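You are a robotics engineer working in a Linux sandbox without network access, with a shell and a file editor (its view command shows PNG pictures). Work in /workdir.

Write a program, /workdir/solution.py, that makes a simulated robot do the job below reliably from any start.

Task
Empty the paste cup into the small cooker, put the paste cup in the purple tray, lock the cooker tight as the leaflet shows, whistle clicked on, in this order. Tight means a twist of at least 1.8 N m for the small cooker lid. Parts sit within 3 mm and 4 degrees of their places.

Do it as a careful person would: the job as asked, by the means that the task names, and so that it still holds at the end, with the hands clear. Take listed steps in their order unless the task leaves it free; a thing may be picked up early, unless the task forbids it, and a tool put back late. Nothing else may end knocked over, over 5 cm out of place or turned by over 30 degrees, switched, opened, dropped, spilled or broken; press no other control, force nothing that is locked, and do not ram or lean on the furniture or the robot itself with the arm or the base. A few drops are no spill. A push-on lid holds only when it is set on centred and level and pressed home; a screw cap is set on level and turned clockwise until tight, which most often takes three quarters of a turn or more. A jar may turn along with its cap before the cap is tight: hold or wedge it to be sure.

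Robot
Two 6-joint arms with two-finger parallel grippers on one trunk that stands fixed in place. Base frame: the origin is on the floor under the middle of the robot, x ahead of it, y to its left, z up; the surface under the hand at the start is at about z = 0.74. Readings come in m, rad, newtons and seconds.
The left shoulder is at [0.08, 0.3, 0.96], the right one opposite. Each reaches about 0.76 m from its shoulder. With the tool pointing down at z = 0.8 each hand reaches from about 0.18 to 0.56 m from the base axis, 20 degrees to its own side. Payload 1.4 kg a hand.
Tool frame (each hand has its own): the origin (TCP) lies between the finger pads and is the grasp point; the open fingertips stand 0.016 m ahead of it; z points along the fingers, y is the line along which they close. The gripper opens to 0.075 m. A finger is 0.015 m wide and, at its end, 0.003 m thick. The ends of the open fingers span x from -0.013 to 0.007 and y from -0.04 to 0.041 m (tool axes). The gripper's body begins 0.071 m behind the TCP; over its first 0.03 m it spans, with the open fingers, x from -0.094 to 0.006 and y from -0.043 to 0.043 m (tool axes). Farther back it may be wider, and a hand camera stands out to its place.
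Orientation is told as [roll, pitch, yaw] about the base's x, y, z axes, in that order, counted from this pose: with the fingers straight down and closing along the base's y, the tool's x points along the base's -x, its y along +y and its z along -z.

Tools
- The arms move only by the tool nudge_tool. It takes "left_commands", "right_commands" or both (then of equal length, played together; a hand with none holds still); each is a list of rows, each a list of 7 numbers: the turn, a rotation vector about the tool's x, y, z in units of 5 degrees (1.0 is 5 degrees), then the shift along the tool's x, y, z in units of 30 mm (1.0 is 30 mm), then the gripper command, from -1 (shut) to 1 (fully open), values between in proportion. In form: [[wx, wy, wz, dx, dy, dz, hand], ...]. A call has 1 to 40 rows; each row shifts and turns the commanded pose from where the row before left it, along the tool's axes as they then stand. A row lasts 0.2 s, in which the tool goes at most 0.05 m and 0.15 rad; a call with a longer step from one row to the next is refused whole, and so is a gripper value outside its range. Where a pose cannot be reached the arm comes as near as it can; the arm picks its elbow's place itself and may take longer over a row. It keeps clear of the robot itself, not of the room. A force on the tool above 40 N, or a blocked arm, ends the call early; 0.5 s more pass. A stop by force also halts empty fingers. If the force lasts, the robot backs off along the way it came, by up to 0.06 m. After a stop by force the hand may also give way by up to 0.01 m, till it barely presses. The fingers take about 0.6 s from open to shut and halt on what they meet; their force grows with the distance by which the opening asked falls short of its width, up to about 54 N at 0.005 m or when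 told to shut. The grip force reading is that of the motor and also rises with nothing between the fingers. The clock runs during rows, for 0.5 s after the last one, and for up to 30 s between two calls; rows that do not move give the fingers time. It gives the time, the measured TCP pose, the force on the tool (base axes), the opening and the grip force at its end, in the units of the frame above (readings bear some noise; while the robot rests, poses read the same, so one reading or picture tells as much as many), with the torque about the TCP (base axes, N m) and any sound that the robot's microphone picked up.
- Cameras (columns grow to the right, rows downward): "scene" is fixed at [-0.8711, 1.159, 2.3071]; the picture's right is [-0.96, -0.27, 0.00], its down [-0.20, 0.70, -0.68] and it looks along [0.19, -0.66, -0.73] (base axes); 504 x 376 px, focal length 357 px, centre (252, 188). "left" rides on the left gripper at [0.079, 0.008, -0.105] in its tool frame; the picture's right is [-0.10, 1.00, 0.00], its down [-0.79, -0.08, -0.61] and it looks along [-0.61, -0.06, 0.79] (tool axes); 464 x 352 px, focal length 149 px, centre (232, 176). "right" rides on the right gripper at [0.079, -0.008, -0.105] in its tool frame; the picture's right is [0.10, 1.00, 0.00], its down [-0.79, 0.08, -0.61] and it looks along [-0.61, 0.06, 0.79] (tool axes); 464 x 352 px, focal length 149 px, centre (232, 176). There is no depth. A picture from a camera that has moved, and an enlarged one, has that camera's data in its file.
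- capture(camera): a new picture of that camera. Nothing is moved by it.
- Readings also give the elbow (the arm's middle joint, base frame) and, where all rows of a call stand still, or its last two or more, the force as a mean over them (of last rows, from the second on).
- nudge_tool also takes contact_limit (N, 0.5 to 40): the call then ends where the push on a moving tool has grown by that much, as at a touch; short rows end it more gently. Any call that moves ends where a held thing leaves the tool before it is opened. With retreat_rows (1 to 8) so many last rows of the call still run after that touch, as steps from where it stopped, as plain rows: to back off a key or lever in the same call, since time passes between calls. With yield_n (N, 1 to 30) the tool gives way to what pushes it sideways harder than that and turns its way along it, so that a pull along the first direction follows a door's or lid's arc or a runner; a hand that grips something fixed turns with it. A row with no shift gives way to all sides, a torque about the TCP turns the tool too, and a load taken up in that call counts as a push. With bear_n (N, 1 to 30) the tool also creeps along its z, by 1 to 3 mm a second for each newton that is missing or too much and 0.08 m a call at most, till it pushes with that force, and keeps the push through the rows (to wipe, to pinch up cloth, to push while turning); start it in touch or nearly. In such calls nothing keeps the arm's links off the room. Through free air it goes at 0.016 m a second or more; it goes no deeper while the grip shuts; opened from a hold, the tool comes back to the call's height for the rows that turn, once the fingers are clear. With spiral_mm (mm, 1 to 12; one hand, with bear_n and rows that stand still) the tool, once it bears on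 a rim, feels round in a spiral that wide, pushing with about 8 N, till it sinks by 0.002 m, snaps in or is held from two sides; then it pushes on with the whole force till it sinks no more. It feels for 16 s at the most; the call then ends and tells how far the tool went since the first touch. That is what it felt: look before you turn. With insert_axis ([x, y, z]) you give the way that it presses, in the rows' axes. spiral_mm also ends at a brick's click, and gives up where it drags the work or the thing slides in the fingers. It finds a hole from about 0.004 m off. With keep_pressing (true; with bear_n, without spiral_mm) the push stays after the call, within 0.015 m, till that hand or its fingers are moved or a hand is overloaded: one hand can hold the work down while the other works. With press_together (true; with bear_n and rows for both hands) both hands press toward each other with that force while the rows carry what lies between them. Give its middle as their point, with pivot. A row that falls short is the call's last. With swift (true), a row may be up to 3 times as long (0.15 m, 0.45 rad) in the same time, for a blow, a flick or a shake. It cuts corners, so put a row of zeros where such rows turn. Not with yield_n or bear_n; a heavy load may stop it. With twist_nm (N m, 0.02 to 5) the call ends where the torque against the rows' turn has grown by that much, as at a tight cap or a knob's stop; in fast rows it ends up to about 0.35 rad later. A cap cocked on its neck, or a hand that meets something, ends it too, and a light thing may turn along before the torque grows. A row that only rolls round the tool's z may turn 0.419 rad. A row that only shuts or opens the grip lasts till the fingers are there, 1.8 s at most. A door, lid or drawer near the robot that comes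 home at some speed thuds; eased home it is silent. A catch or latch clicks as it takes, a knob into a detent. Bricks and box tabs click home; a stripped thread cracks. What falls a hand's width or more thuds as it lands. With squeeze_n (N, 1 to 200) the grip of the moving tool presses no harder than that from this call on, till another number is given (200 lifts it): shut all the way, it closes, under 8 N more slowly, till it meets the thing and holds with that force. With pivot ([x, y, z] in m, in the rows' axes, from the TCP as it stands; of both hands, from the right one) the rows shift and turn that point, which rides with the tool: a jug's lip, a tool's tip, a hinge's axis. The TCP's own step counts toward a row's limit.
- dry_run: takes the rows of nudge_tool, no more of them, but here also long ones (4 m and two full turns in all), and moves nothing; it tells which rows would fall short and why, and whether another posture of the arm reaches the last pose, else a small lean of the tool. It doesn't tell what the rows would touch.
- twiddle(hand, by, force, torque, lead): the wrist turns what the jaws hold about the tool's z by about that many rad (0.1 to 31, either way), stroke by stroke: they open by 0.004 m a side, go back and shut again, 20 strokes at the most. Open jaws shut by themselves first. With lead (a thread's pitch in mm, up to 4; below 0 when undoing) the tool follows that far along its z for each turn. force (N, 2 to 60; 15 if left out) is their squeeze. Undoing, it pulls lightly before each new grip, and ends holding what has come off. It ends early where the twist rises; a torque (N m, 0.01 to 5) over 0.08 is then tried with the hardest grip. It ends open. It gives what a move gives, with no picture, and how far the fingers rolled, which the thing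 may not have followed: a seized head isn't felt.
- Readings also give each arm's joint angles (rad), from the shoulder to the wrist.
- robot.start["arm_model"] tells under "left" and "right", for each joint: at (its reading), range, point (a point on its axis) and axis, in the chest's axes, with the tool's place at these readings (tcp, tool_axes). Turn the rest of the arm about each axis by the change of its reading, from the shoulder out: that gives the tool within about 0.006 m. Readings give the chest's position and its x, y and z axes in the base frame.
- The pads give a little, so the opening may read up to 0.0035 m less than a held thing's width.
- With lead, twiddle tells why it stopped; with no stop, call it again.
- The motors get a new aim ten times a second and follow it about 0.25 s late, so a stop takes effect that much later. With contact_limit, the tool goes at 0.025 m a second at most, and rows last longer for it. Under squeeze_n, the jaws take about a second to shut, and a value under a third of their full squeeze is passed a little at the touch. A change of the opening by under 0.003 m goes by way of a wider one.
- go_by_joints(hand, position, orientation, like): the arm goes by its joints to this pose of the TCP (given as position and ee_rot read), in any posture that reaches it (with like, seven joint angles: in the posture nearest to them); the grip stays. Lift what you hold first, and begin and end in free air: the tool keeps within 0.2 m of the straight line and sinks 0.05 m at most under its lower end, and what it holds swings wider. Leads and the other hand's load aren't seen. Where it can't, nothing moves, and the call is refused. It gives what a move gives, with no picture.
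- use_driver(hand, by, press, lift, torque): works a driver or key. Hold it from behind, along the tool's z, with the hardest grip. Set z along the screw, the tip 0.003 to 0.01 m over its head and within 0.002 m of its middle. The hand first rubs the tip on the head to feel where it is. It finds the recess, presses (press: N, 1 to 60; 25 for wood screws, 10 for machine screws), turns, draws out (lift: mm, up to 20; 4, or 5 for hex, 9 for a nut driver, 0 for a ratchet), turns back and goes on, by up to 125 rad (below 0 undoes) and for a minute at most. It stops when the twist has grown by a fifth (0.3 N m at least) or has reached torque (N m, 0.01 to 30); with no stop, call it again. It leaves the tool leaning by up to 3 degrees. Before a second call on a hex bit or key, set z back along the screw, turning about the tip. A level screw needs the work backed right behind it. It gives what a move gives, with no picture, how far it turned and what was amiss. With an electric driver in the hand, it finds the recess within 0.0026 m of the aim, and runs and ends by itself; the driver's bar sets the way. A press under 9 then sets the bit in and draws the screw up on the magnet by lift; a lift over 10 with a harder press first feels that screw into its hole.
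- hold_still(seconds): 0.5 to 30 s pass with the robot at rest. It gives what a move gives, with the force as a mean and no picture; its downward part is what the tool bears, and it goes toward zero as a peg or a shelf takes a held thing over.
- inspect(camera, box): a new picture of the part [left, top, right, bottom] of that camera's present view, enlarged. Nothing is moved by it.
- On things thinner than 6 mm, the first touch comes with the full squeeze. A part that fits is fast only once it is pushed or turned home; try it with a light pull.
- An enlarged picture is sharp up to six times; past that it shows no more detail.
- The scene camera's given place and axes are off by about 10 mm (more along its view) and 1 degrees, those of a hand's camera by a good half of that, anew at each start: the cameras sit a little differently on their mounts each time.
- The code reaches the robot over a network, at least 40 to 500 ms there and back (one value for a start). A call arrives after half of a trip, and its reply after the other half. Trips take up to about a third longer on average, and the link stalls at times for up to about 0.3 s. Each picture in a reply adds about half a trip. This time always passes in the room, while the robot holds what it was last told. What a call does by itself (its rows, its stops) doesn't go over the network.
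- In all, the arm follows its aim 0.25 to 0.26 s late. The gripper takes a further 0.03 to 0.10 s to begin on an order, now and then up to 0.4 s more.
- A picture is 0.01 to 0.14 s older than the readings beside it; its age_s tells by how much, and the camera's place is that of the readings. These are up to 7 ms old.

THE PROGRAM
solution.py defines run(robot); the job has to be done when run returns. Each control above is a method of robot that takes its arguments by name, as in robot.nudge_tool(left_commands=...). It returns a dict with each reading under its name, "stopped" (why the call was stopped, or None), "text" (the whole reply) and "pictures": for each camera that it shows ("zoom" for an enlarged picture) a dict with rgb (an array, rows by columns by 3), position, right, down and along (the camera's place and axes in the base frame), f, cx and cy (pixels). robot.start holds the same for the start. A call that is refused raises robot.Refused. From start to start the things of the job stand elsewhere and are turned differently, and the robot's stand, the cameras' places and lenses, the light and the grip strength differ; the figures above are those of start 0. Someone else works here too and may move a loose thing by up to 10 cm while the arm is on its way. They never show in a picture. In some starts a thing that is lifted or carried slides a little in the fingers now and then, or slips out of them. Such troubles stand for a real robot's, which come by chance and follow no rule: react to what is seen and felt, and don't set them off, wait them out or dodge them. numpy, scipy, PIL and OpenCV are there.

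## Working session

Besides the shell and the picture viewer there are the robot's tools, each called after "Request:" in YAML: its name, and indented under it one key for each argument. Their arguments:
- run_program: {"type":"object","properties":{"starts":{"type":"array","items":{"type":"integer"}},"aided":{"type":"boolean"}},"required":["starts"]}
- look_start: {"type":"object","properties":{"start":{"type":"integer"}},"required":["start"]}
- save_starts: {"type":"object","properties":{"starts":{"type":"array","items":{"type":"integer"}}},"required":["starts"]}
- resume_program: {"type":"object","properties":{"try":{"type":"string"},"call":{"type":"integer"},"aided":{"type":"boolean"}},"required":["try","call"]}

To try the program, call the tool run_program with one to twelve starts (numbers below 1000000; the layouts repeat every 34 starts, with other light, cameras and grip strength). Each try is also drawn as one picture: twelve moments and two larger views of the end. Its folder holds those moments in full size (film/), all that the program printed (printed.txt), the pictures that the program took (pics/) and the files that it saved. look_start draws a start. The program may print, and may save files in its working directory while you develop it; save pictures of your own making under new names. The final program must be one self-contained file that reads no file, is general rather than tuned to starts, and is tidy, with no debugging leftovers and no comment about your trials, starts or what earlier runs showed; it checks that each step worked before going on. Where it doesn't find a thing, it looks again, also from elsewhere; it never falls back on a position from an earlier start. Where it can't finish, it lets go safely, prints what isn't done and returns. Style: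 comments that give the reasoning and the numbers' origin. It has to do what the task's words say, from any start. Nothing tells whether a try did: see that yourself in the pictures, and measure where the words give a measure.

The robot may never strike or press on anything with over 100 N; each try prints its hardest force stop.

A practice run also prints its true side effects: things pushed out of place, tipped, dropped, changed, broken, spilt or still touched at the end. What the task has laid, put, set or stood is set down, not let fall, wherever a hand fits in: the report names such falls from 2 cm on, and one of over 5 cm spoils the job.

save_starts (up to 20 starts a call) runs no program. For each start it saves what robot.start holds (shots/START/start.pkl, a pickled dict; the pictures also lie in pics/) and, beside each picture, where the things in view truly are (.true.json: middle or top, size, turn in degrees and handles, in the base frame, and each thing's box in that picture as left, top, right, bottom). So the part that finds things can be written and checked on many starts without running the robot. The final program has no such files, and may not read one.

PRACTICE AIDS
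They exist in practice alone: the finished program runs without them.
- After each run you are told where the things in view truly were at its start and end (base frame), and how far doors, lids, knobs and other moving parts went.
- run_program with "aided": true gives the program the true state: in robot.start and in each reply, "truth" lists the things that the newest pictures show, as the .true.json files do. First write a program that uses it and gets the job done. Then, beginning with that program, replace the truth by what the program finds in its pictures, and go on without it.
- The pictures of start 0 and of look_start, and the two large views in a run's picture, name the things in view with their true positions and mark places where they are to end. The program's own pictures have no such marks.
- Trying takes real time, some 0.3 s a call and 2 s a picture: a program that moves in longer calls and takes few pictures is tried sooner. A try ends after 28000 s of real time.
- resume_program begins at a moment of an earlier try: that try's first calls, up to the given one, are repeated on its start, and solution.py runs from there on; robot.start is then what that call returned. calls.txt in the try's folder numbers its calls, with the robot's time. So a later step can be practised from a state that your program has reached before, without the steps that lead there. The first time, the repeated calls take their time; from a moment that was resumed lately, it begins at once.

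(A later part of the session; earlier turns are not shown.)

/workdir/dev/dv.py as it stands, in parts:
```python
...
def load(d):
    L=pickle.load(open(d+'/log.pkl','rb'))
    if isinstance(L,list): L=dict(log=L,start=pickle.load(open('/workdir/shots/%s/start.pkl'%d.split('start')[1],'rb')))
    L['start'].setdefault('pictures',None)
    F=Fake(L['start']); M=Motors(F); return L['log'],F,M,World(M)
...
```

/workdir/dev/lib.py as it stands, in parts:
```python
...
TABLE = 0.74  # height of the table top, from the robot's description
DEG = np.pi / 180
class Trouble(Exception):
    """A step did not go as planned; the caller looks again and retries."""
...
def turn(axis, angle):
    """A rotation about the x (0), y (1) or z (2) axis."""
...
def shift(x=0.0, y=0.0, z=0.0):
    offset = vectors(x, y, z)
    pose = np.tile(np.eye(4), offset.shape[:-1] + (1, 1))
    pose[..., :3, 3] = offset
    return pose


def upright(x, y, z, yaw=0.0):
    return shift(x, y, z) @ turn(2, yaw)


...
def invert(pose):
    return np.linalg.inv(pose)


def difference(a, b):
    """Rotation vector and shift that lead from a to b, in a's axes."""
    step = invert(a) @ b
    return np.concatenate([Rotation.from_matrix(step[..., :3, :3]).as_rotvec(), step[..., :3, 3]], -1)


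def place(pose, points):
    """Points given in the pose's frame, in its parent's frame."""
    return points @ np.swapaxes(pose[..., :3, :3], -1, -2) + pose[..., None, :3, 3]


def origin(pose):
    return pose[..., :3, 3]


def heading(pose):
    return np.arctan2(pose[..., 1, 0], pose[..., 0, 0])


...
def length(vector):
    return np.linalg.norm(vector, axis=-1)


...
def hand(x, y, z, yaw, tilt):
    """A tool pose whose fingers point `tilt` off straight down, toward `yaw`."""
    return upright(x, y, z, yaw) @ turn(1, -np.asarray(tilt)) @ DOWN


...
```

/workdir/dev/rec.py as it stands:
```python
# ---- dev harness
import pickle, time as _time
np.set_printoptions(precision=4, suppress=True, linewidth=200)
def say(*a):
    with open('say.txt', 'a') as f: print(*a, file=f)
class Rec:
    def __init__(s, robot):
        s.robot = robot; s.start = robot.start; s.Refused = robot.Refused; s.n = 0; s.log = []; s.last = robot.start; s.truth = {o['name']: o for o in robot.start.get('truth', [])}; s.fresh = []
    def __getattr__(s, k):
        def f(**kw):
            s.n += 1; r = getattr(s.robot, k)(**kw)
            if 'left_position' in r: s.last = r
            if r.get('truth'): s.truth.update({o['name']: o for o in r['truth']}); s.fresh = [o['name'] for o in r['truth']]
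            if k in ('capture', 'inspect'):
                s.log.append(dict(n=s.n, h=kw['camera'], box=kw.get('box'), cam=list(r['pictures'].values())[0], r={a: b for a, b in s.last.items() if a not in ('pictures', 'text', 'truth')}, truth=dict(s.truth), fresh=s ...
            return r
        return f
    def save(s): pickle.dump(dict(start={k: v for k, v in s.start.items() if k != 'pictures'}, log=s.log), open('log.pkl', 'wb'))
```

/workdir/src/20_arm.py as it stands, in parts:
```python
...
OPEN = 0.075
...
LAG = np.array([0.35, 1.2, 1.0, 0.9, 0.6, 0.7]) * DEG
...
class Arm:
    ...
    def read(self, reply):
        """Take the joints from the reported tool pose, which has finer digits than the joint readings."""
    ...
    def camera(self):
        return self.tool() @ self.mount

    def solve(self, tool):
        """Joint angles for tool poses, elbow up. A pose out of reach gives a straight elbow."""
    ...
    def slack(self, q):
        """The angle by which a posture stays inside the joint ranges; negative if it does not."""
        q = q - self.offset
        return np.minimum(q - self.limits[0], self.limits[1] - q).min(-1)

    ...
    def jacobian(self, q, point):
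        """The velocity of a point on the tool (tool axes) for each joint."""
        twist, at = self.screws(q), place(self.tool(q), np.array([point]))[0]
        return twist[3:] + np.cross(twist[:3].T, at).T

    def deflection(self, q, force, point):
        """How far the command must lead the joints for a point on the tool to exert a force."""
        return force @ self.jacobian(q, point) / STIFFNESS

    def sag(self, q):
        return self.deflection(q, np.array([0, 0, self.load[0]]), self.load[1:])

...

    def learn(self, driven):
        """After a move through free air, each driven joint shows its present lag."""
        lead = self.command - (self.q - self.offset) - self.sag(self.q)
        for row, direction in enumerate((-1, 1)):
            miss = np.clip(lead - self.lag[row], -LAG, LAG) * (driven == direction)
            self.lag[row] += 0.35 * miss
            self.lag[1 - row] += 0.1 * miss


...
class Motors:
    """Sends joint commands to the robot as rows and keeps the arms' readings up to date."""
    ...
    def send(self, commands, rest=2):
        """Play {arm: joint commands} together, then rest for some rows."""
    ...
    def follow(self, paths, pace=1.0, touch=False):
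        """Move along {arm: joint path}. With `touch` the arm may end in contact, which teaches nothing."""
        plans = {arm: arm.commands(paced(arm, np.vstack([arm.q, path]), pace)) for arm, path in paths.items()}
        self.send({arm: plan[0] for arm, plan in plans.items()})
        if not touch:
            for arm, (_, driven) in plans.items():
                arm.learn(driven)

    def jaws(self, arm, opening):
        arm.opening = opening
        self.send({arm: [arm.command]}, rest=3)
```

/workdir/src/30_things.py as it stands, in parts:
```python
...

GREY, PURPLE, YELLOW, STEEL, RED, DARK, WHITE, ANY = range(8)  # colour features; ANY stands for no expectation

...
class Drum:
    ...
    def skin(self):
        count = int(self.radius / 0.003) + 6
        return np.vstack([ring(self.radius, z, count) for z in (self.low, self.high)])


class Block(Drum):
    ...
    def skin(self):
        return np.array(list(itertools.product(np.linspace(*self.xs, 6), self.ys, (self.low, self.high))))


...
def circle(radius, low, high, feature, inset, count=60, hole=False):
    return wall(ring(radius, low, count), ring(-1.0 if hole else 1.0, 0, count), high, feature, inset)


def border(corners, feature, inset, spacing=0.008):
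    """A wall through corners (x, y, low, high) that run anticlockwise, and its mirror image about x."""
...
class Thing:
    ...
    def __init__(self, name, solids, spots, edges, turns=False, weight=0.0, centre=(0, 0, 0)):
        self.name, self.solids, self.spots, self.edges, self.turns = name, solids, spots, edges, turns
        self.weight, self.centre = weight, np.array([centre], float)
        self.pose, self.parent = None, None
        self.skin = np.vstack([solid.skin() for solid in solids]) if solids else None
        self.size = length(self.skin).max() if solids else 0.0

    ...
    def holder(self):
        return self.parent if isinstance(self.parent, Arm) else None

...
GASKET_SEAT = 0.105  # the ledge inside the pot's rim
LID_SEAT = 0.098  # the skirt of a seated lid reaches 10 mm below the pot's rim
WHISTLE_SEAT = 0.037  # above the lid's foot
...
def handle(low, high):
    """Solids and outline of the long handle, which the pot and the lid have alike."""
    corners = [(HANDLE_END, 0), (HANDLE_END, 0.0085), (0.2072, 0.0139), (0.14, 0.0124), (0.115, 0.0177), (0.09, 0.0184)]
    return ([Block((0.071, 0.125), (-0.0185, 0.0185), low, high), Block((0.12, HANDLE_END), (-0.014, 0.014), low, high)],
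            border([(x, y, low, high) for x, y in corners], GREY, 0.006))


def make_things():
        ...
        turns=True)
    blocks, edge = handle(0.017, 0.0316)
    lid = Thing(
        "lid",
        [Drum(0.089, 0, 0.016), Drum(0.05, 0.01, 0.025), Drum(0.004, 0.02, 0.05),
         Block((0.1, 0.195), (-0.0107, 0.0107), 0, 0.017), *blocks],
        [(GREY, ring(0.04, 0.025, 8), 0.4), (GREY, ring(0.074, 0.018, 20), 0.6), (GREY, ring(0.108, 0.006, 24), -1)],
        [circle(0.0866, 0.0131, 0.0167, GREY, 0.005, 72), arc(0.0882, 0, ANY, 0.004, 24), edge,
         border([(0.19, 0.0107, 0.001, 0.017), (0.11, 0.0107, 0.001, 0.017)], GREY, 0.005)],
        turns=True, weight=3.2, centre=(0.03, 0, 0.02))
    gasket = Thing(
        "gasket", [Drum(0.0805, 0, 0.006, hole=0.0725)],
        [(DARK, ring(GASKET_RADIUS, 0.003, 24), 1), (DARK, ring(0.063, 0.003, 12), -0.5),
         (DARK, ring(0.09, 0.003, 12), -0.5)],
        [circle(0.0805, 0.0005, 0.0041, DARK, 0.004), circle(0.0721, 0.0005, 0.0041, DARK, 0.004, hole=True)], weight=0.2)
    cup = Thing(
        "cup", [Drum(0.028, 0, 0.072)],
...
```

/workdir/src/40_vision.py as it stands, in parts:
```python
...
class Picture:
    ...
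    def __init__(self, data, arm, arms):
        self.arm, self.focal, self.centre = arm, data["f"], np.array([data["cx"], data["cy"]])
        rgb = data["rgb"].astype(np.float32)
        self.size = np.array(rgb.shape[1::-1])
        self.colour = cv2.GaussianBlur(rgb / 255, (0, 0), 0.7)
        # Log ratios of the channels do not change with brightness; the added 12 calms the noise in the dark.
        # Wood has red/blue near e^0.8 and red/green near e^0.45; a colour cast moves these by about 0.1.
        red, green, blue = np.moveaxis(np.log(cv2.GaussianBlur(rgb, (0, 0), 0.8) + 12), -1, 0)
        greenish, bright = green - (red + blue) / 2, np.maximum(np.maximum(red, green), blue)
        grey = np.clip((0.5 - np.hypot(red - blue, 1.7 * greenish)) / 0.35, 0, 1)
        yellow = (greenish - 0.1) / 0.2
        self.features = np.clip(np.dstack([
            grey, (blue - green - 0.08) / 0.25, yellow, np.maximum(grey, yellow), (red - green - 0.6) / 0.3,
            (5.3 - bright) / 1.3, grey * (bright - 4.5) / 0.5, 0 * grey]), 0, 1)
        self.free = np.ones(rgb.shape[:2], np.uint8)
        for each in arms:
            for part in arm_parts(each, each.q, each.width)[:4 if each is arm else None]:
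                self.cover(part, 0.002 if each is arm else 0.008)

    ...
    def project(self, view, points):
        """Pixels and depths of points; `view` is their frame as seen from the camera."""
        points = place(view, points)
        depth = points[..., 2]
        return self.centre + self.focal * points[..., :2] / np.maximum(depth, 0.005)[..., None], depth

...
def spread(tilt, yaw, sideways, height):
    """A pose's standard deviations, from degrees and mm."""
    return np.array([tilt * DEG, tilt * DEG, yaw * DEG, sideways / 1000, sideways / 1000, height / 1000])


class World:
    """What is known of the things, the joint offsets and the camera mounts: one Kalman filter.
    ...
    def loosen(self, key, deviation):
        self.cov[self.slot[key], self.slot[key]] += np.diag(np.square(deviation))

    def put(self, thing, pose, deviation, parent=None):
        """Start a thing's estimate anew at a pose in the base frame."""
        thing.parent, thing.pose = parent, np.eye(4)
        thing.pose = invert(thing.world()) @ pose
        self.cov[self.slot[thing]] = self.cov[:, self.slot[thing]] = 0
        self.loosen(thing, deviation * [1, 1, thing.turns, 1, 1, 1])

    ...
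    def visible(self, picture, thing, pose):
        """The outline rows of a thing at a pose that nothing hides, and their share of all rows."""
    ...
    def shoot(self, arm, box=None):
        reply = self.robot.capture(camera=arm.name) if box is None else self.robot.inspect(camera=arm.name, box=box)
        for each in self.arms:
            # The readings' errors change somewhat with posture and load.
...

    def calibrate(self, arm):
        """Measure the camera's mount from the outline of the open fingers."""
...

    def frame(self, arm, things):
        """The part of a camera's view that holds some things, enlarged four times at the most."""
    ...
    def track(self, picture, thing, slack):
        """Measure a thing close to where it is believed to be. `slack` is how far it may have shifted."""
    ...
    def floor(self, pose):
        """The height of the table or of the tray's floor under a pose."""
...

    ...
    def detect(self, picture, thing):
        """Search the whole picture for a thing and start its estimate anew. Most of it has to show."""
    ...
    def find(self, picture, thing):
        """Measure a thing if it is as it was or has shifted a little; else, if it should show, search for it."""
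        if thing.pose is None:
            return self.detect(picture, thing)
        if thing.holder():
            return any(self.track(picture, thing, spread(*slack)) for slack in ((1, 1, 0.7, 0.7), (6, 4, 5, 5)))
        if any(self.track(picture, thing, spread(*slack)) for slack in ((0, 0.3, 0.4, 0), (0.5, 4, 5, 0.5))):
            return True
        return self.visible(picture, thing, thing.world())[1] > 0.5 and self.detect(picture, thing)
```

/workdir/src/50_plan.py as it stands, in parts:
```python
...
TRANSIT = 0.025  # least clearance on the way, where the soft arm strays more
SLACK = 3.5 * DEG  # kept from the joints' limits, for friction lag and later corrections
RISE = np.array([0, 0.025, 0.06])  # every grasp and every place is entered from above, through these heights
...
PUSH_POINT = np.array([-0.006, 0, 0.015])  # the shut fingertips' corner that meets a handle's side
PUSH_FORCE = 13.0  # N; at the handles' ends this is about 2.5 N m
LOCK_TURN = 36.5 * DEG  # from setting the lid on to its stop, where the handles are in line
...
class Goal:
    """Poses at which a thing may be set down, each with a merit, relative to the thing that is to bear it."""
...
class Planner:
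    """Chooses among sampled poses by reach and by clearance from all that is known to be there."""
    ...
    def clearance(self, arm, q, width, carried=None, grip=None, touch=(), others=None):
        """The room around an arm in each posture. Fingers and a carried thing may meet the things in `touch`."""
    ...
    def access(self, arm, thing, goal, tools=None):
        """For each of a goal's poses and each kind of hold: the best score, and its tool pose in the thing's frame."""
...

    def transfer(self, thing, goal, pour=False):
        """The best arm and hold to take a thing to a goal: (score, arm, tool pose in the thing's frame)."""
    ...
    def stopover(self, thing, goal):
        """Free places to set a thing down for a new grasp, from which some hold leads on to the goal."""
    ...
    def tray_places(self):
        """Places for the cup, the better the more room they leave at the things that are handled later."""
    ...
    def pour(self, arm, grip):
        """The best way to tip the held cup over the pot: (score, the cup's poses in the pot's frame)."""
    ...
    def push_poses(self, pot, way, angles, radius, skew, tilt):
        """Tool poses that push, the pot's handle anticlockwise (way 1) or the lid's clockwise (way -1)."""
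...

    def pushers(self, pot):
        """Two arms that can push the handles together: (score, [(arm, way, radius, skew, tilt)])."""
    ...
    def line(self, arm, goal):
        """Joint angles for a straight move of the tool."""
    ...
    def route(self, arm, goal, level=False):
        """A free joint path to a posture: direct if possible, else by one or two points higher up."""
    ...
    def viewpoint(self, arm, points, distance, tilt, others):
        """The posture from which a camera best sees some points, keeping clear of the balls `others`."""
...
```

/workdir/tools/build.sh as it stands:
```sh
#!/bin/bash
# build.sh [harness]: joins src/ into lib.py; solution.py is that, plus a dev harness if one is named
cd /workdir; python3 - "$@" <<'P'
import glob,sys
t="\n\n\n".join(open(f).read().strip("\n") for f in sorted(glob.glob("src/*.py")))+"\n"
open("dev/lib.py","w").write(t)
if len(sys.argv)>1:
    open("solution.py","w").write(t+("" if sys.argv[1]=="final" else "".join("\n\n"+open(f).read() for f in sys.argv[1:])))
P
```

View /workdir/tmp/m.png

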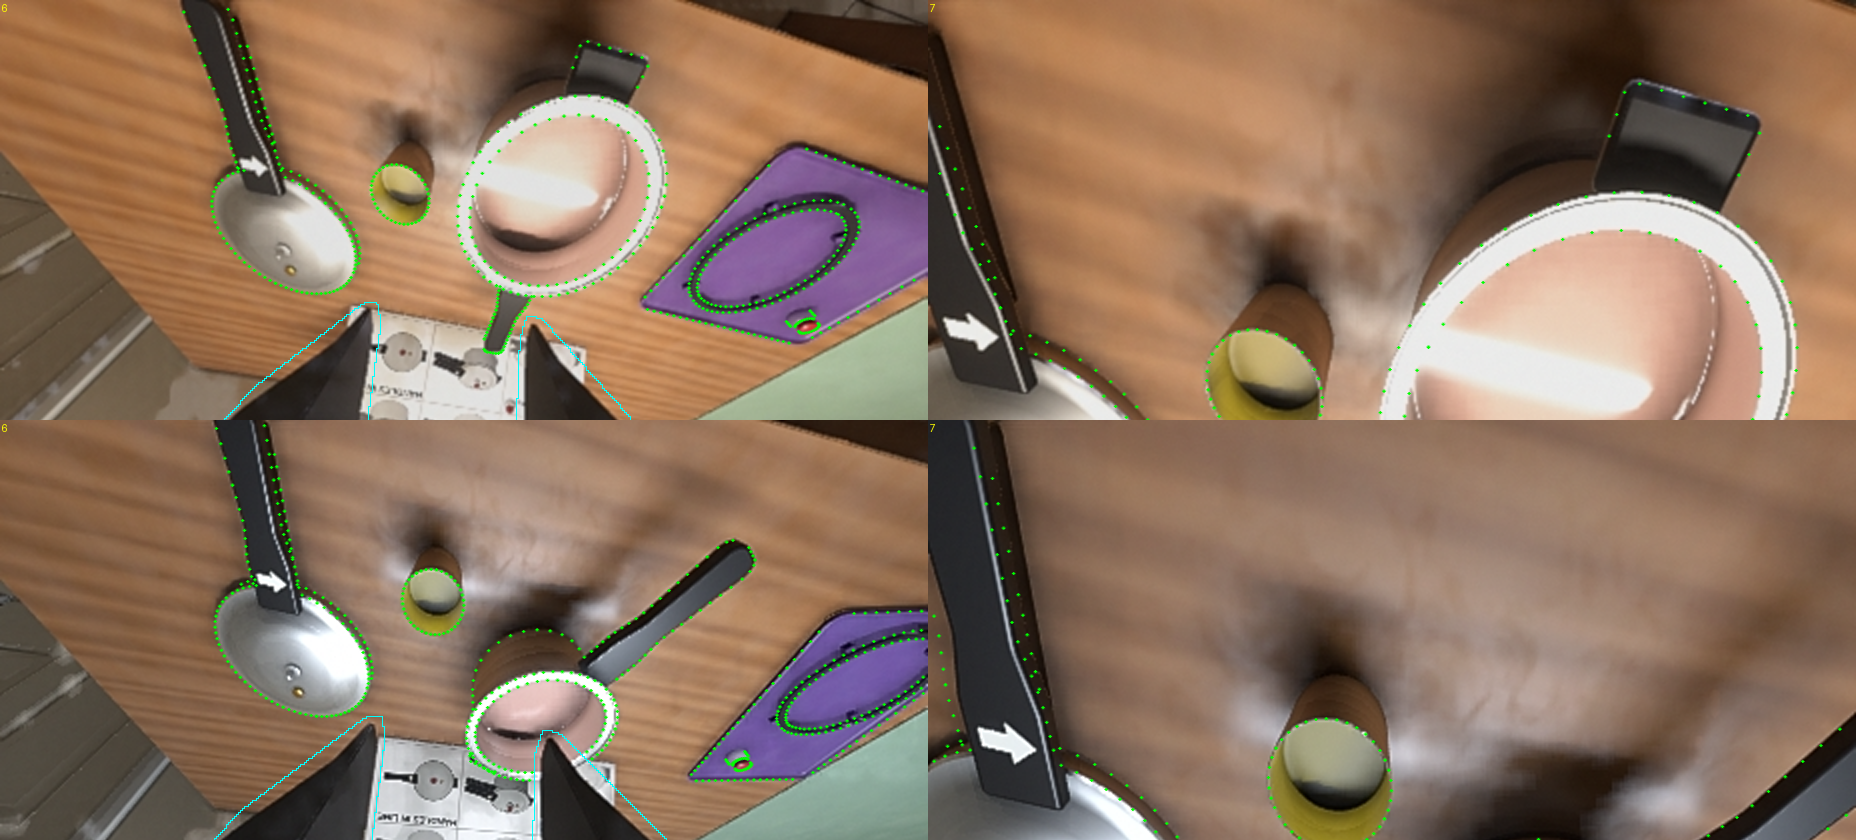

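```bash
cd /workdir && python3 - <<'P'
s=open('src/30_things.py').read()
s=s.replace("GREY, PURPLE, YELLOW, STEEL, RED, DARK, WHITE, ANY = range(8)  # colour features; ANY stands for no expectation",
"GREY, PURPLE, YELLOW, STEEL, RED, DARK, WHITE, GLOSS, ANY = range(9)  # colour features; ANY expects nothing")
s=s.replace("border([(x, y, low, high) for x, y in corners], GREY, 0.006))","border([(x, y, low, high) for x, y in corners], GLOSS, 0.005))")
s=s.replace("(0.11, 0.0107, 0.001, 0.017)], GREY, 0.005)","(0.11, 0.0107, 0.001, 0.017)], GLOSS, 0.005)")
open('src/30_things.py','w').write(s)
s=open('src/40_vision.py').read()
s=s.replace("grey * (bright - 4.5) / 0.5, 0 * grey]), 0, 1)","grey * (bright - 4.5) / 0.5, np.maximum(grey, (4.6 - bright) / 0.6), 0 * grey]), 0, 1)")
s=s.replace("""        if any(self.track(picture, thing, spread(*slack)) for slack in ((0, 0.3, 0.4, 0), (0.5, 4, 5, 0.5))):
            return True
        return self.visible(picture, thing, thing.world())[1] > 0.5 and self.detect(picture, thing)
""","""        share = self.visible(picture, thing, thing.world())[1]
        if share > 0.3 and self.track(picture, thing, spread(0, 0.3, 0.4, 0)):
            return True
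        return share > 0.45 and (self.track(picture, thing, spread(0.5, 4, 5, 0.5)) or self.detect(picture, thing))
""")
open('src/40_vision.py','w').write(s)
s=open('src/20_arm.py').read()
s=s.replace('''        for row, direction in enumerate((-1, 1)):
            miss = np.clip(lead - self.lag[row], -LAG, LAG) * (driven == direction)
            self.lag[row] += 0.35 * miss
            self.lag[1 - row] += 0.1 * miss
''','''        for row, direction in enumerate((-1, 1)):
            shown = direction * np.clip(direction * lead, 0.2 * LAG, 2.2 * LAG)
            self.lag[row] += trust * (shown - self.lag[row]) * (driven == direction)
''').replace("def learn(self, driven):","def learn(self, driven, trust):").replace("arm.learn(driven)","arm.learn(driven, 1.0 if pace < 0.4 else 0.2)")
open('src/20_arm.py','w').write(s)
P
cat > src/60_hands.py <<'P'
# ------------------------------------------------------------ looking, handling

class Hands:
    """Looks, grasps and set-downs, each checked before the next begins."""

    def __init__(self, robot):
        self.motors = Motors(robot)
        self.world = World(self.motors)
        self.plan = Planner(self.world)
        self.arms = self.motors.arms

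    def held(self, arm):
        return next((thing for thing in self.world.things if thing.parent is arm), None)

    def travel(self, arm, q, level=False):
        if abs(q - arm.q).max() > 3 * DEG:
            self.motors.follow({arm: self.plan.route(arm, q, level)}, 0.7 if self.held(arm) else 1.0)

    def straight(self, arm, tool, pace=0.3, touch=False):
        self.motors.follow({arm: self.plan.line(arm, tool)}, pace, touch)

    def rise(self, arm, height, pace=0.3):
        """Lift the hand straight up, as far toward a height as the arm can."""
        tools = shift(z=np.linspace(height, 0, 9)) @ arm.tool()
        self.straight(arm, tools[np.argmax(arm.slack(arm.solve(tools)) > min(DEG, arm.slack(arm.q) - 1e-6))], pace)

    def park(self, arm):
        self.travel(arm, arm.solve(hand(0.3, 0.48 * arm.side, 1.08, 35 * DEG * arm.side, 20 * DEG)))

    def settle(self, arm, tool, point=(0, 0, 0), allowed=(0.0007, 0.0007, 0.0015)):
        """Bring a point of the tool to where it would be at a pose, to within `allowed` along x, y and z.

        Friction leaves each joint some tenths of a degree off. The wrist has the shortest lever, so it
        does the fine work, and a big joint moves only for what the wrist cannot do.
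        """
        point = np.array([point], float)
        for _ in range(6):
            miss = (place(tool, point) - place(arm.tool(), point))[0]
            if (abs(miss) < allowed).all():
                return
            free = np.array([0.2, 0.2, 0.2, 1, 1, 0.1]) * max(0.5 * DEG, length(miss) / 0.3)
            slopes = arm.jacobian(arm.q, point[0]) * free
            noise = np.diag((0.3 * np.array(allowed))**2)
            change = free * (slopes.T @ np.linalg.solve(slopes @ slopes.T + noise, miss))
            self.motors.adjust(arm, change * (abs(change) > 0.07 * DEG))

    def see(self, arm, *things):
        """Measure things in one enlarged picture; tells whether the first was found."""
        picture = self.world.shoot(arm, self.world.frame(arm, things))
        return [self.world.find(picture, thing) for thing in things][0]

    def scan(self, arm):
        """Measure all that a camera shows; gives the things that were found."""
        world, picture = self.world, self.world.shoot(arm)
        if world.leaflet.pose is None:
            world.detect(picture, world.leaflet)
        return [thing for thing in world.things if thing.edges and not thing.hidden and world.find(picture, thing)]

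    def look_from(self, arm, points, distance, tilt):
        """Bring a camera to where it sees some points best; tells whether there is such a place."""
        other = self.plan.other(arm)
        _, q = self.plan.viewpoint(arm, points, distance, tilt * DEG, self.plan.bulk(other, other.q))
        if q is not None:
            self.travel(arm, q)
        return q is not None

    def search(self, things):
        """Look over the table from one place after another until all the things have been seen."""
        wanted = set(things)
        for x, y, z, tilt in ((0.33, 0.3, 1.08, 20), (0.35, 0.1, 1.05, 18), (0.44, 0.42, 1.0, 12), (0.42, 0.2, 1.02, 12),
                              (0.5, 0.15, 0.99, 32), (0.5, 0.45, 0.99, 32), (0.28, 0.45, 1.04, 5), (0.28, 0.1, 1.04, 5)):
            for arm in self.arms:
                if wanted and not self.held(arm):
                    self.travel(arm, arm.solve(hand(x, y * arm.side, z, 0, tilt * DEG)))
                    wanted -= set(self.scan(arm))
                    if y < 0.3:
                        self.park(arm)
        if wanted:
            raise Trouble("not found: " + ", ".join(thing.name for thing in wanted))

    def locate(self, thing, arm=None):
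        """Look at a thing from above, and search for it if it is not where it was."""
        if thing.pose is not None:
            free = [each for each in self.arms if not self.held(each)]
            arm = arm or min(free, key=lambda each: length(each.base - origin(thing.world())))
            if not self.held(self.plan.other(arm)):
                self.park(self.plan.other(arm))
            points = place(thing.world(), thing.skin)
            if self.look_from(arm, points, 0.2 + 0.6 * thing.size, 10) and thing in self.scan(arm):
                return
        thing.pose = thing.parent = None
        self.search([thing])

    def check_grip(self, arm, thing):
        if abs(arm.width - self.plan.holds[thing].width) > min(0.005, 0.6 * self.plan.holds[thing].width):
            raise Trouble("the %s is not in the hand" % thing.name)

    def pick(self, arm, thing, tool):
        """Grasp a thing with the tool at a pose in its frame, and lift it."""
        world, hold = self.world, self.plan.holds[thing]
        self.park(self.plan.other(arm))
        self.motors.jaws(arm, hold.opening)
        # From high up the thing shows whole; the second look, close by, leaves little way to err on.
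        high = shift(z=np.array([0.11, 0.09, 0.075, RISE[-1]])) @ thing.world() @ tool
        self.travel(arm, arm.solve(high[np.argmax(np.r_[arm.slack(arm.solve(high[:-1])) > SLACK, True])]))
        for height in (thing.skin[:, 2].max() - tool[2, 3] + 0.03, 0):
            before = thing.world()
            if not self.see(arm, thing) and height > 0 or not self.unmoved(thing, before):
                raise Trouble("the %s is not where it was" % thing.name)
            self.straight(arm, self.above_floor(shift(z=height) @ thing.world() @ tool))
        self.settle(arm, self.above_floor(thing.world() @ tool), allowed=(0.0015, 0.0015, 0.001))
        self.motors.jaws(arm, 0.0)
        self.check_grip(arm, thing)
        # Shutting centres the thing between the pads; otherwise it stays as it stood.
        grip = invert(arm.tool()) @ thing.world()
        grip = shift(y=-(grip @ tool)[1, 3]) @ grip
        world.put(thing, arm.tool() @ grip, spread(2, 2, 1.5, 1.5), arm)
        arm.load = np.r_[thing.weight, place(grip, thing.centre)[0]]
        self.rise(arm, RISE[-1], 0.25)
        self.check_grip(arm, thing)

    def unmoved(self, thing, before):
        step = difference(before, thing.world())
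        return length(step[3:]) < 0.02 and abs(step[2]) < 10 * DEG

    def above_floor(self, tool):
        """Raise a grasp if the fingertips would dig into the table."""
        tips = place(tool, np.array([[0.0056, 0, 0.016], [-0.0044, 0, 0.016]]))
        return shift(z=max(0, self.world.floor(tool) + 0.0003 - tips[:, 2].min())) @ tool

    def watch(self, arm, points, postures):
        """Post the other hand where its camera sees some points while this arm works there; gives that arm."""
        other = self.plan.other(arm)
        bulk = np.vstack([self.plan.bulk(arm, q) for q in (arm.q, *postures)])
        _, q = self.plan.viewpoint(other, points, 0.27, 35 * DEG, bulk)
        if q is None:
            self.park(other)
        else:
            self.travel(other, q)
        return other

    def aim(self, arm, thing, goal):
        """The best of a goal's poses for a thing as it is now held, relative to the goal's support."""
        yaws = turn(2, self.plan.holds[thing].yaws)
        score, tools = self.plan.access(arm, thing, goal, (yaws @ invert(thing.pose))[None])
        if not np.isfinite(score).any():
            return None
        best = score[:, 0].argmax()
        return goal.poses[best] @ tools[best, 0] @ thing.pose

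    def bring(self, arm, thing, goal, entry):
        """Carry a held thing to just above its goal and line it up by sight. Gives the seat and the watching arm."""
        world, support = self.world, goal.support

        def tool(height):
            return shift(z=height) @ (seat if support is None else support.world() @ seat) @ invert(thing.pose)

        self.see(arm, thing)
        for _ in range(3):
            seat = self.aim(arm, thing, goal)
            if seat is None:
                raise Trouble("the %s cannot be brought to its place as it is held" % thing.name)
            before, points = tool(0), place(tool(0) @ thing.pose, thing.skin)
            if support in (world.pot, world.lid):
                points = np.vstack([points, place(support.world(), support.skin)])
            watcher = self.watch(arm, points, arm.solve(np.array([tool(0), tool(RISE[-1])])))
            seen = self.scan(watcher)
            if support is not None and support not in seen:
                self.locate(support)
            elif length(origin(tool(0)) - origin(before)) < 0.02 and world.floor(tool(0) @ thing.pose) < tool(0)[2, 3]:
                break
        else:
            raise Trouble("the place for the %s was not seen" % thing.name)
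        self.travel(arm, arm.solve(tool(RISE[-1] - 0.01)), level=thing is world.cup)
        exact = support in (world.pot, world.lid)
        for height in (entry + 0.015, entry, entry, entry)[:4 if exact else 1]:
            self.check_grip(arm, thing)
            before, pair = tool(0), [support, thing] if exact else [thing]
            seen = set()
            for each in (watcher, arm)[:1 if thing is world.lid else 2]:
                picture = world.shoot(each, world.frame(each, pair))
                seen |= {part for part in pair if world.find(picture, part)}
            if exact and (len(seen) < 2 or length(origin(tool(0)) - origin(before)) > 0.025):
                raise Trouble("the %s could not be lined up" % thing.name)
            miss = origin(tool(height) @ thing.pose) - origin(thing.world())
            if exact and length(miss[:2]) < 0.0009 and abs(miss[2]) < 0.003:
                break
            if length(miss) > 0.005 or length(difference(arm.tool(), tool(height))[:3]) > 1.5 * DEG:
                self.straight(arm, tool(height), 0.25)
            if exact:
                self.settle(arm, tool(height), origin(thing.pose), (0.0005, 0.0005, 0.002))
        return tool(0), watcher

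    def press(self, arm, thing, tool, force):
        """Lower a held thing to a little below its seat, hand its weight over, and press with some force.

        The arm gives way by about 5 mm a newton, so the 3 mm too many press only lightly.
        """
        self.straight(arm, shift(z=-0.003) @ shift(*(origin(arm.tool()) - origin(tool)) * [1, 1, 0]) @ tool, 0.1, touch=True)
        self.motors.lean(arm, np.r_[-force, origin(thing.pose)])

    def release(self, arm, thing, support):
        """Let go of a thing that stands, and draw the hand away upward."""
        self.motors.lean(arm, np.zeros(4))
        pose = thing.world()
        self.motors.jaws(arm, self.plan.holds[thing].opening)
        if support is None or support is self.world.tray:
            self.world.put(thing, upright(*origin(pose)[:2], self.world.floor(pose), heading(pose)), spread(0.3, 3, 4, 0.5))
        else:
            self.world.put(thing, pose, spread(2, 2, 2, 2), support)
        self.rise(arm, 0.08)

    def set_down(self, thing, goal):
        """Set a held thing down on the table or in the tray."""
        arm = thing.holder()
        tool, _ = self.bring(arm, thing, goal, 0.0)
        self.straight(arm, shift(z=-0.003) @ tool, 0.1, touch=True)
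        self.motors.lean(arm, np.r_[-0.7, origin(thing.pose)])
        self.release(arm, thing, goal.support)

    def fetch(self, thing, make_goal):
        """Get a thing into a hand that can bring it to a goal, setting it down for a new grasp if need be."""
        for _ in range(4):
            arm = thing.holder()
            if arm and self.aim(arm, thing, make_goal()) is not None:
                return arm
            if arm:
                self.set_down(thing, self.plan.stopover(thing, make_goal()))
            self.locate(thing)
            score, arm, tool = self.plan.transfer(thing, make_goal())
            if not np.isfinite(score):
                score, arm, tool = self.plan.transfer(thing, self.plan.stopover(thing, make_goal()))
            if not np.isfinite(score):
                raise Trouble("no grasp leads on with the %s" % thing.name)
            self.pick(arm, thing, tool)
        raise Trouble("the %s could not be fetched" % thing.name)

    def recover(self):
        """After a trouble: note what is still held, open empty hands, and draw both hands up."""
        for arm in self.arms:
            thing = self.held(arm)
            if thing is not None:
                try:
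                    self.check_grip(arm, thing)
                    arm.load = np.r_[thing.weight, place(thing.pose, thing.centre)[0]]
                except Trouble:
                    pose = thing.world()
                    self.world.put(thing, upright(*origin(pose)[:2], self.world.floor(pose), heading(pose)),
                                   spread(1, 15, 20, 3))
            if self.held(arm) is None:
                arm.load = np.zeros(4)
                if arm.opening == 0:
                    self.motors.jaws(arm, min(arm.width + 0.02, OPEN))
            if self.plan.clearance(arm, arm.q, arm.width, self.held(arm), getattr(self.held(arm), "pose", None)) < TRANSIT:
                self.rise(arm, 0.06)
P
cat > src/70_job.py <<'P'
# ----------------------------------------------------------------------- job

class Job(Hands):
    """The steps in the order of the task and of the leaflet. Each may be called again after a trouble."""

    def survey(self):
        world = self.world
        for arm in self.arms:
            if not any(world.calibrate(arm) for _ in range(2)):
                print("The %s camera could not be calibrated; going on with its stated mount." % arm.name)
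        self.motors.follow({arm: np.linspace(arm.q, arm.solve(hand(0.33, 0.3 * arm.side, 1.08, 0, 20 * DEG)), 20)
                            for arm in self.arms})
        things = [thing for thing in world.things if thing.edges]
        seen = self.scan(self.arms[1]) + self.scan(self.arms[0])
        self.search([thing for thing in things if thing not in seen])
        feet = np.vstack([place(thing.world(), thing.skin[(thing.skin[:, 2] == 0) & (
            (length(thing.skin) < 0.1) | (thing is world.tray))]) for thing in things])[:, :2]
        world.area = feet.min(0) + 0.02, feet.max(0) - 0.02

    def empty_cup(self):
        world, cup, pot = self.world, self.world.cup, self.world.pot
        if not cup.holder():
            self.locate(cup)
            score, arm, tool = self.plan.transfer(cup, self.plan.tray_places(), pour=True)
            if not np.isfinite(score):
                raise Trouble("no grasp of the cup allows pouring")
            self.pick(arm, cup, tool)
        arm = cup.holder()
        self.see(arm, cup)
        for _ in range(3):
            score, poses = self.plan.pour(arm, cup.pose)
            if not np.isfinite(score):
                raise Trouble("the cup cannot be tipped over the pot")
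            before, path = pot.world(), arm.solve(pot.world() @ poses @ invert(cup.pose))
            watcher = self.watch(arm, place(pot.world(), pot.skin), path[[0, 6, -1]])
            if pot not in self.scan(watcher):
                self.locate(pot)
            elif self.unmoved(pot, before):
                break
        self.travel(arm, path[0], level=True)
        self.check_grip(arm, cup)
        if not self.see(watcher, pot, cup) or not self.unmoved(pot, before):
            raise Trouble("the pot is not where it was")
        path = arm.solve(pot.world() @ poses @ invert(cup.pose))
        self.motors.follow({arm: path[:5]}, 0.5)
        self.motors.follow({arm: path[5:]}, 0.3)
        # The paste is thick: it gets time, and a few light shakes for what clings.
        for _ in range(3):
            self.motors.send({arm: [arm.command]}, rest=15)
            self.motors.follow({arm: path[[-2, -1, -2, -1]]}, 1.0)
        self.motors.send({arm: [arm.command]}, rest=15)
        self.check_grip(arm, cup)
        self.see(watcher, pot)
        cup.weight = arm.load[0] = 0.6
        cup.spots = [(STEEL, points, weight) for _, points, weight in cup.spots]
        self.motors.follow({arm: path[::-1]}, 0.6)

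    def stow_cup(self):
        cup = self.world.cup
        self.fetch(cup, self.plan.tray_places)
        self.set_down(cup, self.plan.tray_places())
        self.locate(cup)
        if self.world.floor(cup.world()) == TABLE:
            raise Trouble("the cup is not in the tray")

    def offset(self, thing, support, height):
        """How far a thing sits from its seat: sideways, upward, and in tilt."""
        pose = invert(support.world()) @ thing.world()
        return length(origin(pose)[:2]), pose[2, 3] - height, lean(pose)

    def seat_gasket(self):
        gasket, pot = self.world.gasket, self.world.pot
        goal = Goal(pot, shift(z=GASKET_SEAT)[None])
        arm = self.fetch(gasket, lambda: goal)
        tool, watcher = self.bring(arm, gasket, goal, 0.008)
        self.press(arm, gasket, shift(z=0.003) @ tool, 0.3)
        self.release(arm, gasket, pot)
        seen = [self.see(each, gasket, pot) for each in (watcher, arm)]
        aside, up, tilt = self.offset(gasket, pot, GASKET_SEAT)
        if not any(seen) or aside > 0.003 or up > 0.004 or tilt > 3 * DEG:
            raise Trouble("the gasket does not lie in its seat")

    def set_lid(self):
        world, lid, pot = self.world, self.world.lid, self.world.pot
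        goal = Goal(pot, upright(0, 0, LID_SEAT, LOCK_TURN)[None])
        arm = self.fetch(lid, lambda: goal)
        world.gasket.hidden = True
        tool, watcher = self.bring(arm, lid, goal, 0.016)
        self.press(arm, lid, tool, 1.0)
        seen = self.see(watcher, lid, pot)
        aside, up, tilt = self.offset(lid, pot, LID_SEAT)
        # A lid that has missed rests on the rim, 9 mm higher.
        if not seen or aside > 0.004 or up > 0.004 or tilt > 3 * DEG:
            raise Trouble("the lid has not dropped into its seat")
        # The first 10 degrees take little twist and bring the lugs under the rim.
        arc = turn(2, np.linspace(0, -10, 11) * DEG)
        self.motors.follow({arm: arm.solve(pot.world() @ arc @ invert(pot.world()) @ arm.tool())}, 0.15, touch=True)
        self.release(arm, lid, pot)
        self.see(watcher, lid, pot)

    def lock_angle(self):
        return heading(invert(self.world.pot.world()) @ self.world.lid.world())

    def tighten(self):
        """One hand's shut fingers stop the pot's handle while the other's push the lid's handle onto it."""
        world, plan, lid, pot = self.world, self.plan, self.world.lid, self.world.pot
        self.locate(lid)
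        score, roles = plan.pushers(pot.world())
        if roles is None:
            raise Trouble("the handles are out of reach")

        def poses(pot_angle, lid_angle):
            return {arm: plan.push_poses(pot.world(), way, pot_angle if way > 0 else lid_angle, *pose)
                    for arm, way, *pose in roles}

        for arm in self.arms:
            self.park(arm)
        for arm, _ in poses(0, 0).items():
            self.motors.jaws(arm, 0.0)
            self.travel(arm, arm.solve(shift(z=0.05) @ poses(-8 * DEG, self.lock_angle() + 8 * DEG)[arm]))
            if not self.see(arm, lid, pot):
                raise Trouble("the cooker is not where it was")
        for arm, tool in poses(-5 * DEG, self.lock_angle() + 5 * DEG).items():
            self.straight(arm, tool)
            self.settle(arm, tool, PUSH_POINT, (0.003, 0.003, 0.0015))
        self.motors.follow({arm: plan.line(arm, tool) for arm, tool in poses(0, self.lock_angle()).items()}, 0.15, touch=True)
        radius, twists = roles[0][2], []
        for force in np.r_[2:PUSH_FORCE + 4.1] * 0.195 / radius:
            tips = {way: place(invert(pot.world()) @ arm.tool(), PUSH_POINT[None])[0] for arm, way, *_ in roles}
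            apart = np.diff([np.arctan2(tips[way][1] + way * 0.014, tips[way][0]) for way in (1, -1)])[0]
            across = (pot.world() @ turn(2, apart / 2))[:3, 1]
            # Each hand is aimed where it is now, but at its proper height and radius; what the command
            # leads by is the force. The pot's side is aimed at its first place, so that nothing drifts.
            commands = {}
            for (arm, way, *_), tool in zip(roles, poses(0, apart).values()):
                q = arm.solve(tool)
                commands[arm] = [np.clip(q - arm.offset + arm.deflection(q, way * force * across, PUSH_POINT), *arm.limits)]
            self.motors.send(commands, rest=4)
            twists = [abs(arm.wrench[2] + np.cross(origin(arm.tool()) - origin(pot.world()), arm.wrench[3:])[2])
                      for arm in self.arms]
            # Friction makes the hand that holds read low, so the smaller reading is a lower bound.
            if force * radius >= PUSH_FORCE * 0.195 - 1e-6 and min(twists) > 2.2:
                break
        self.motors.send({arm: np.linspace(arm.command, arm.solve(tool) - arm.offset, 8)
                          for arm, tool in poses(-6 * DEG, apart + 6 * DEG).items()})
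        for arm in self.arms:
            self.rise(arm, 0.07)
        world.loosen(lid, spread(0, 3, 0, 0))
        lid.pose = upright(0, 0, LID_SEAT, apart)
        lid.parent = pot
        for arm in self.arms:
            self.park(arm)
        self.locate(lid)
        if min(twists) < 1.8 or self.lock_angle() > 6 * DEG:
            raise Trouble("the lid is not tight")

    def click_whistle(self):
        whistle, lid = self.world.whistle, self.world.lid
        goal = Goal(lid, shift(z=WHISTLE_SEAT)[None])
        arm = self.fetch(whistle, lambda: goal)
        tool, watcher = self.bring(arm, whistle, goal, 0.019)
        self.motors.heard = ""
        self.press(arm, whistle, tool, 2.0)
        for force in (4, 6, 8):
            if "snap" not in self.motors.heard:
                self.motors.lean(arm, np.r_[-force, origin(whistle.pose)])
        if "snap" not in self.motors.heard:
            raise Trouble("the whistle has not clicked on")
        self.release(arm, whistle, lid)
        self.see(watcher, whistle, lid)

    def attempt(self, step):
        """Carry out a step, with a fresh look after each trouble; tells whether it worked."""
        for _ in range(5):
            try:
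                step()
                return True
            except Trouble as trouble:
                print("Trouble:", trouble)
            for _ in range(2):
                try:
                    self.recover()
                    break
                except Trouble as trouble:
                    print("Trouble:", trouble)
        return False

    def clear_hands(self):
        for arm in self.arms:
            self.park(arm)


def run(robot):
    job = Job(robot)
    steps = [("find the things", job.survey), ("empty the paste cup into the cooker", job.empty_cup),
             ("put the cup in the tray", job.stow_cup), ("lay the gasket in the rim", job.seat_gasket),
             ("set the lid on", job.set_lid), ("turn the lid tight", job.tighten),
             ("click the whistle on", job.click_whistle)]
    while steps and job.attempt(steps[0][1]):
        steps.pop(0)
    job.attempt(job.clear_hands)
    print("Not done: " + "; ".join(name for name, _ in steps) if steps else "All steps are done.")
P
python3 - <<'P'
s=open('/workdir/src/20_arm.py').read()
s=s.replace('''    def jaws(self''','''    def adjust(self, arm, change):
        """Move joints by tiny angles: each must first take up its friction lag in that direction."""
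        lead = arm.command - (arm.q - arm.offset) - arm.sag(arm.q)
        lag = np.where(change > 0, np.maximum(0.9 * arm.lag[1], lead), np.minimum(0.9 * arm.lag[0], lead))
        self.send({arm: [np.clip(arm.command + (change + lag - lead) * (change != 0), *arm.limits)]})
        arm.learn(np.sign(change), 1.0)

    def lean(self, arm, load):
        """Change the upward force that the arm exerts (N, and its point in tool axes), in a few even steps."""
        before, arm.load = arm.sag(arm.q), load
        goal = np.clip(arm.command + arm.sag(arm.q) - before, *arm.limits)
        self.send({arm: np.linspace(arm.command, goal, 5)[1:]})

    def jaws(self''')
s=s.replace("""        arm.opening = opening
        self.send({arm: [arm.command]}, rest=3)""","""        if opening != arm.opening:
            arm.opening = opening
            self.send({arm: [arm.command]}, rest=3)""")
open('/workdir/src/20_arm.py','w').write(s)
s=open('/workdir/src/30_things.py').read()
s=s.replace("        self.pose, self.parent = None, None\n","        self.pose, self.parent, self.hidden = None, None, False\n")
open('/workdir/src/30_things.py','w').write(s)
s=open('/workdir/src/50_plan.py').read()
s=s.replace("PUSH_FORCE = 13.0  # N; at the handles' ends this is about 2.5 N m","PUSH_FORCE = 13.0  # N; at 0.195 m from the axis this is 2.5 N m")
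open('/workdir/src/50_plan.py','w').write(s)
P
cat > dev/h_trace.py <<'P'
# ---- dev: trace
import traceback, json as _json
NAMES={'tray':'purple tray','lid':'small cooker lid','pot':'small cooker','cup':'paste cup','gasket':'gasket','whistle':'red-topped whistle','leaflet':'leaflet'}
def true_pose(truth,name):
    o=truth.get(NAMES.get(name))
    if o is None or name=='leaflet': return None
    a=o['yaw']*DEG; off={'pot':0.054,'lid':0.0625}.get(name,0); x,y=o['centre'][0]-off*np.cos(a),o['centre'][1]-off*np.sin(a)
    return upright(x,y,o['foot_top_z'][0],a if name in('pot','lid','tray') else 0)
def fm(v,k=1e3,n=1): return '('+','.join(('%.'+str(n)+'f')%(x*k) for x in np.ravel(v))+')'
def nm(a): return a.name if hasattr(a,'name') else ('goal:'+nm(a.support) if isinstance(a,Goal) else ('%.3g'%a if isinstance(a,float) else (a if isinstance(a,str) else '')))
R=None; J=None; DEPTH=[0]
def stamp(): return '%3d %5.1f '%(R.n,R.last['time_s'])+' '*DEPTH[0]
def traced(cls,name,after=None,pre=True):
    f=getattr(cls,name)
    def g(self,*a,**k):
        if pre: say(stamp()+name,*[nm(x) for x in a])
        DEPTH[0]+=1
        try: r=f(self,*a,**k)
        except Trouble as t:
            if not getattr(t,'said',0): t.said=1; say(stamp()+'TROUBLE',t)
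            raise
        finally: DEPTH[0]-=1
        if after:
            o=after(self,r,*a,**k)
            if o: say(stamp()+o)
        return r
    setattr(cls,name,g)
def dots(im,px,col,s,r=1.0):
    for u,v in px:
        if abs(u)<3000 and abs(v)<3000: cv2.circle(im,(int(round((u*s-.5)*16)),int(round((v*s-.5)*16))),int(r*16),col,-1,cv2.LINE_AA,4)
def a_find(W,ok,pic,t):
    e=R.log[-1]
    if 'im' not in e.keys():
        im=cv2.resize(e['cam']['rgb'],None,fx=2,fy=2,interpolation=cv2.INTER_CUBIC); m=cv2.resize(pic.free,None,fx=2,fy=2,interpolation=cv2.INTER_NEAREST)
        im[cv2.morphologyEx(m,cv2.MORPH_GRADIENT,np.ones((2,2)))>0]=(0,255,255); 
        for x in R.log: x.pop('im',None)
        e['im']=im
    share=0
    if t.pose is not None:
        rows,share=W.visible(pic,t,t.world())
        if len(rows): dots(e['im'],pic.project(invert(pic.arm.camera())@t.world(),rows[:,:3])[0],(0,255,0) if ok else (255,0,0),2)
    cv2.imwrite('v%03d.jpg'%e['n'],e['im'][...,::-1],[1,88])
    if not ok and share<.3 and e['box'] is None: return
    T=true_pose(R.truth,t.name) if NAMES[t.name] in R.fresh else None; o=''
    if t.pose is not None:
        P=t.world(); o=' at'+fm(origin(P),1,4)+('y%.1f'%(heading(P)/DEG) if t.turns else '')+' l%.1f'%(lean(P)/DEG)
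        if T is not None: o+=' err'+fm(origin(P)-origin(T))+('y%.1f'%(((heading(P)-heading(T))/DEG+90)%180-90) if t.turns else '')
    n=getattr(W,'note',None); W.note=None
    return '%s %s %s s%.1f%s %s'%('+' if ok else 'MISS',pic.arm.name[0],t.name,share,o,'' if n is None else ' '.join('%.2f/%.2f'%x for x in n[0])+' !%d'%n[1])
def a_settle(H,r,arm,tool,point=(0,0,0),allowed=None):
    p=np.array([point],float); return 'settled '+fm(place(arm.tool(),p)-place(tool,p))+' rot'+fm(difference(tool,arm.tool())[:3],1/DEG)
def a_straight(H,r,arm,tool,*a,**k): return 'straight %s to%s miss%s rot%s'%(arm.name[0],fm(origin(tool),1,3),fm(origin(arm.tool())-origin(tool)),fm(difference(tool,arm.tool())[:3],1/DEG))
def a_travel(H,r,arm,q,*a,**k): return 'travel %s %s t%d miss%s'%(arm.name[0],fm(origin(arm.tool(q)),1,3),np.arccos(-arm.tool(q)[2,2])/DEG,fm(arm.q-q,1/DEG))
traced(World,'find',a_find,False); traced(Hands,'settle',a_settle,False); traced(Hands,'straight',a_straight,False); traced(Hands,'travel',a_travel,False)
traced(Motors,'adjust',lambda M,r,arm,c:'adjust'+fm(c,1/DEG,2),False)
traced(Motors,'jaws',lambda M,r,arm,o:'jaws %s %.0f -> %.1f'%(arm.name[0],o*1e3,arm.width*1e3),False)
traced(Motors,'lean',lambda M,r,arm,l:'lean %.1f at%s F%s %s'%(l[0],fm(origin(arm.tool()),1,4),fm(arm.wrench[3:],1),M.heard),False)
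traced(Motors,'relax')
traced(Job,'offset',lambda H,r,t,s,h:'OFFSET %s %s tilt %.1f'%(t.name,fm(r[:2]),r[2]/DEG),False)
for n in 'search locate pick watch bring press release set_down fetch recover'.split(): traced(Hands,n)
for n in 'survey empty_cup stow_cup seat_gasket set_lid tighten click_whistle'.split(): traced(Job,n)
_run=run; _init=Job.__init__
def _job(self,robot):
    global J; J=self; _init(self,robot)
Job.__init__=_job
def run(robot):
    global R; R=Rec(robot); t0=_time.time()
    try: _run(R)
    except BaseException: say(traceback.format_exc()); raise
    finally:
        for x in R.log: x.pop('im',None)
        say('real %.0f s, %d calls, %d pictures'%(_time.time()-t0,R.n,len(R.log)))
P
tools/build.sh dev/rec.py dev/h_trace.py && python3 -c "import solution"
```

```text
(no output)
```

Request:
run_program:
  starts: [0]
  aided: true

```text
start 0: the program ran to its end; ended at 223 s after 92 calls; force stops 0; side effects: none; picture: runs/023_start0/film.png
truly, at the start (base frame, m): paste cup middle [0.437, -0.315, 0.776], turned -90.0 degrees; small cooker middle [0.509, -0.157, 0.794], turned 150.0 degrees; kanji tray top [0.491, 0.119, 0.744], turned -93.0 degrees; gasket middle [0.546, 0.115, 0.757], turned -93.0 degrees; small cooker lid middle [0.468, -0.527, 0.765], turned -145.0 degrees; red-topped whistle middle [0.41, 0.184, 0.759], turned 87.0 degrees; purple tray middle [0.491, 0.119, 0.747], turned -93.0 degrees; leaflet middle [0.787, -0.185, 0.873], turned -90.0 degrees
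truly, at the end (base frame, m): paste cup middle [0.415, -0.052, 0.776], turned -70.0 degrees; small cooker middle [0.509, -0.158, 0.794], turned 150.0 degrees; kanji tray top [0.491, 0.119, 0.744], turned -93.0 degrees; gasket middle [0.546, 0.115, 0.757], turned -93.0 degrees; small cooker lid middle [0.468, -0.527, 0.765], turned -145.0 degrees; red-topped whistle middle [0.41, 0.184, 0.759], turned 87.0 degrees; leaflet middle [0.787, -0.185, 0.873], turned -90.0 degrees
Trouble: the cup is not in the tray
Trouble: no grasp leads on with the cup
Trouble: no grasp leads on with the cup
Trouble: the cup is not in the hand
Trouble: no grasp leads on with the cup
Not done: put the cup in the tray; lay the gasket in the rim; set the lid on; turn the lid tight; click the whistle on
```

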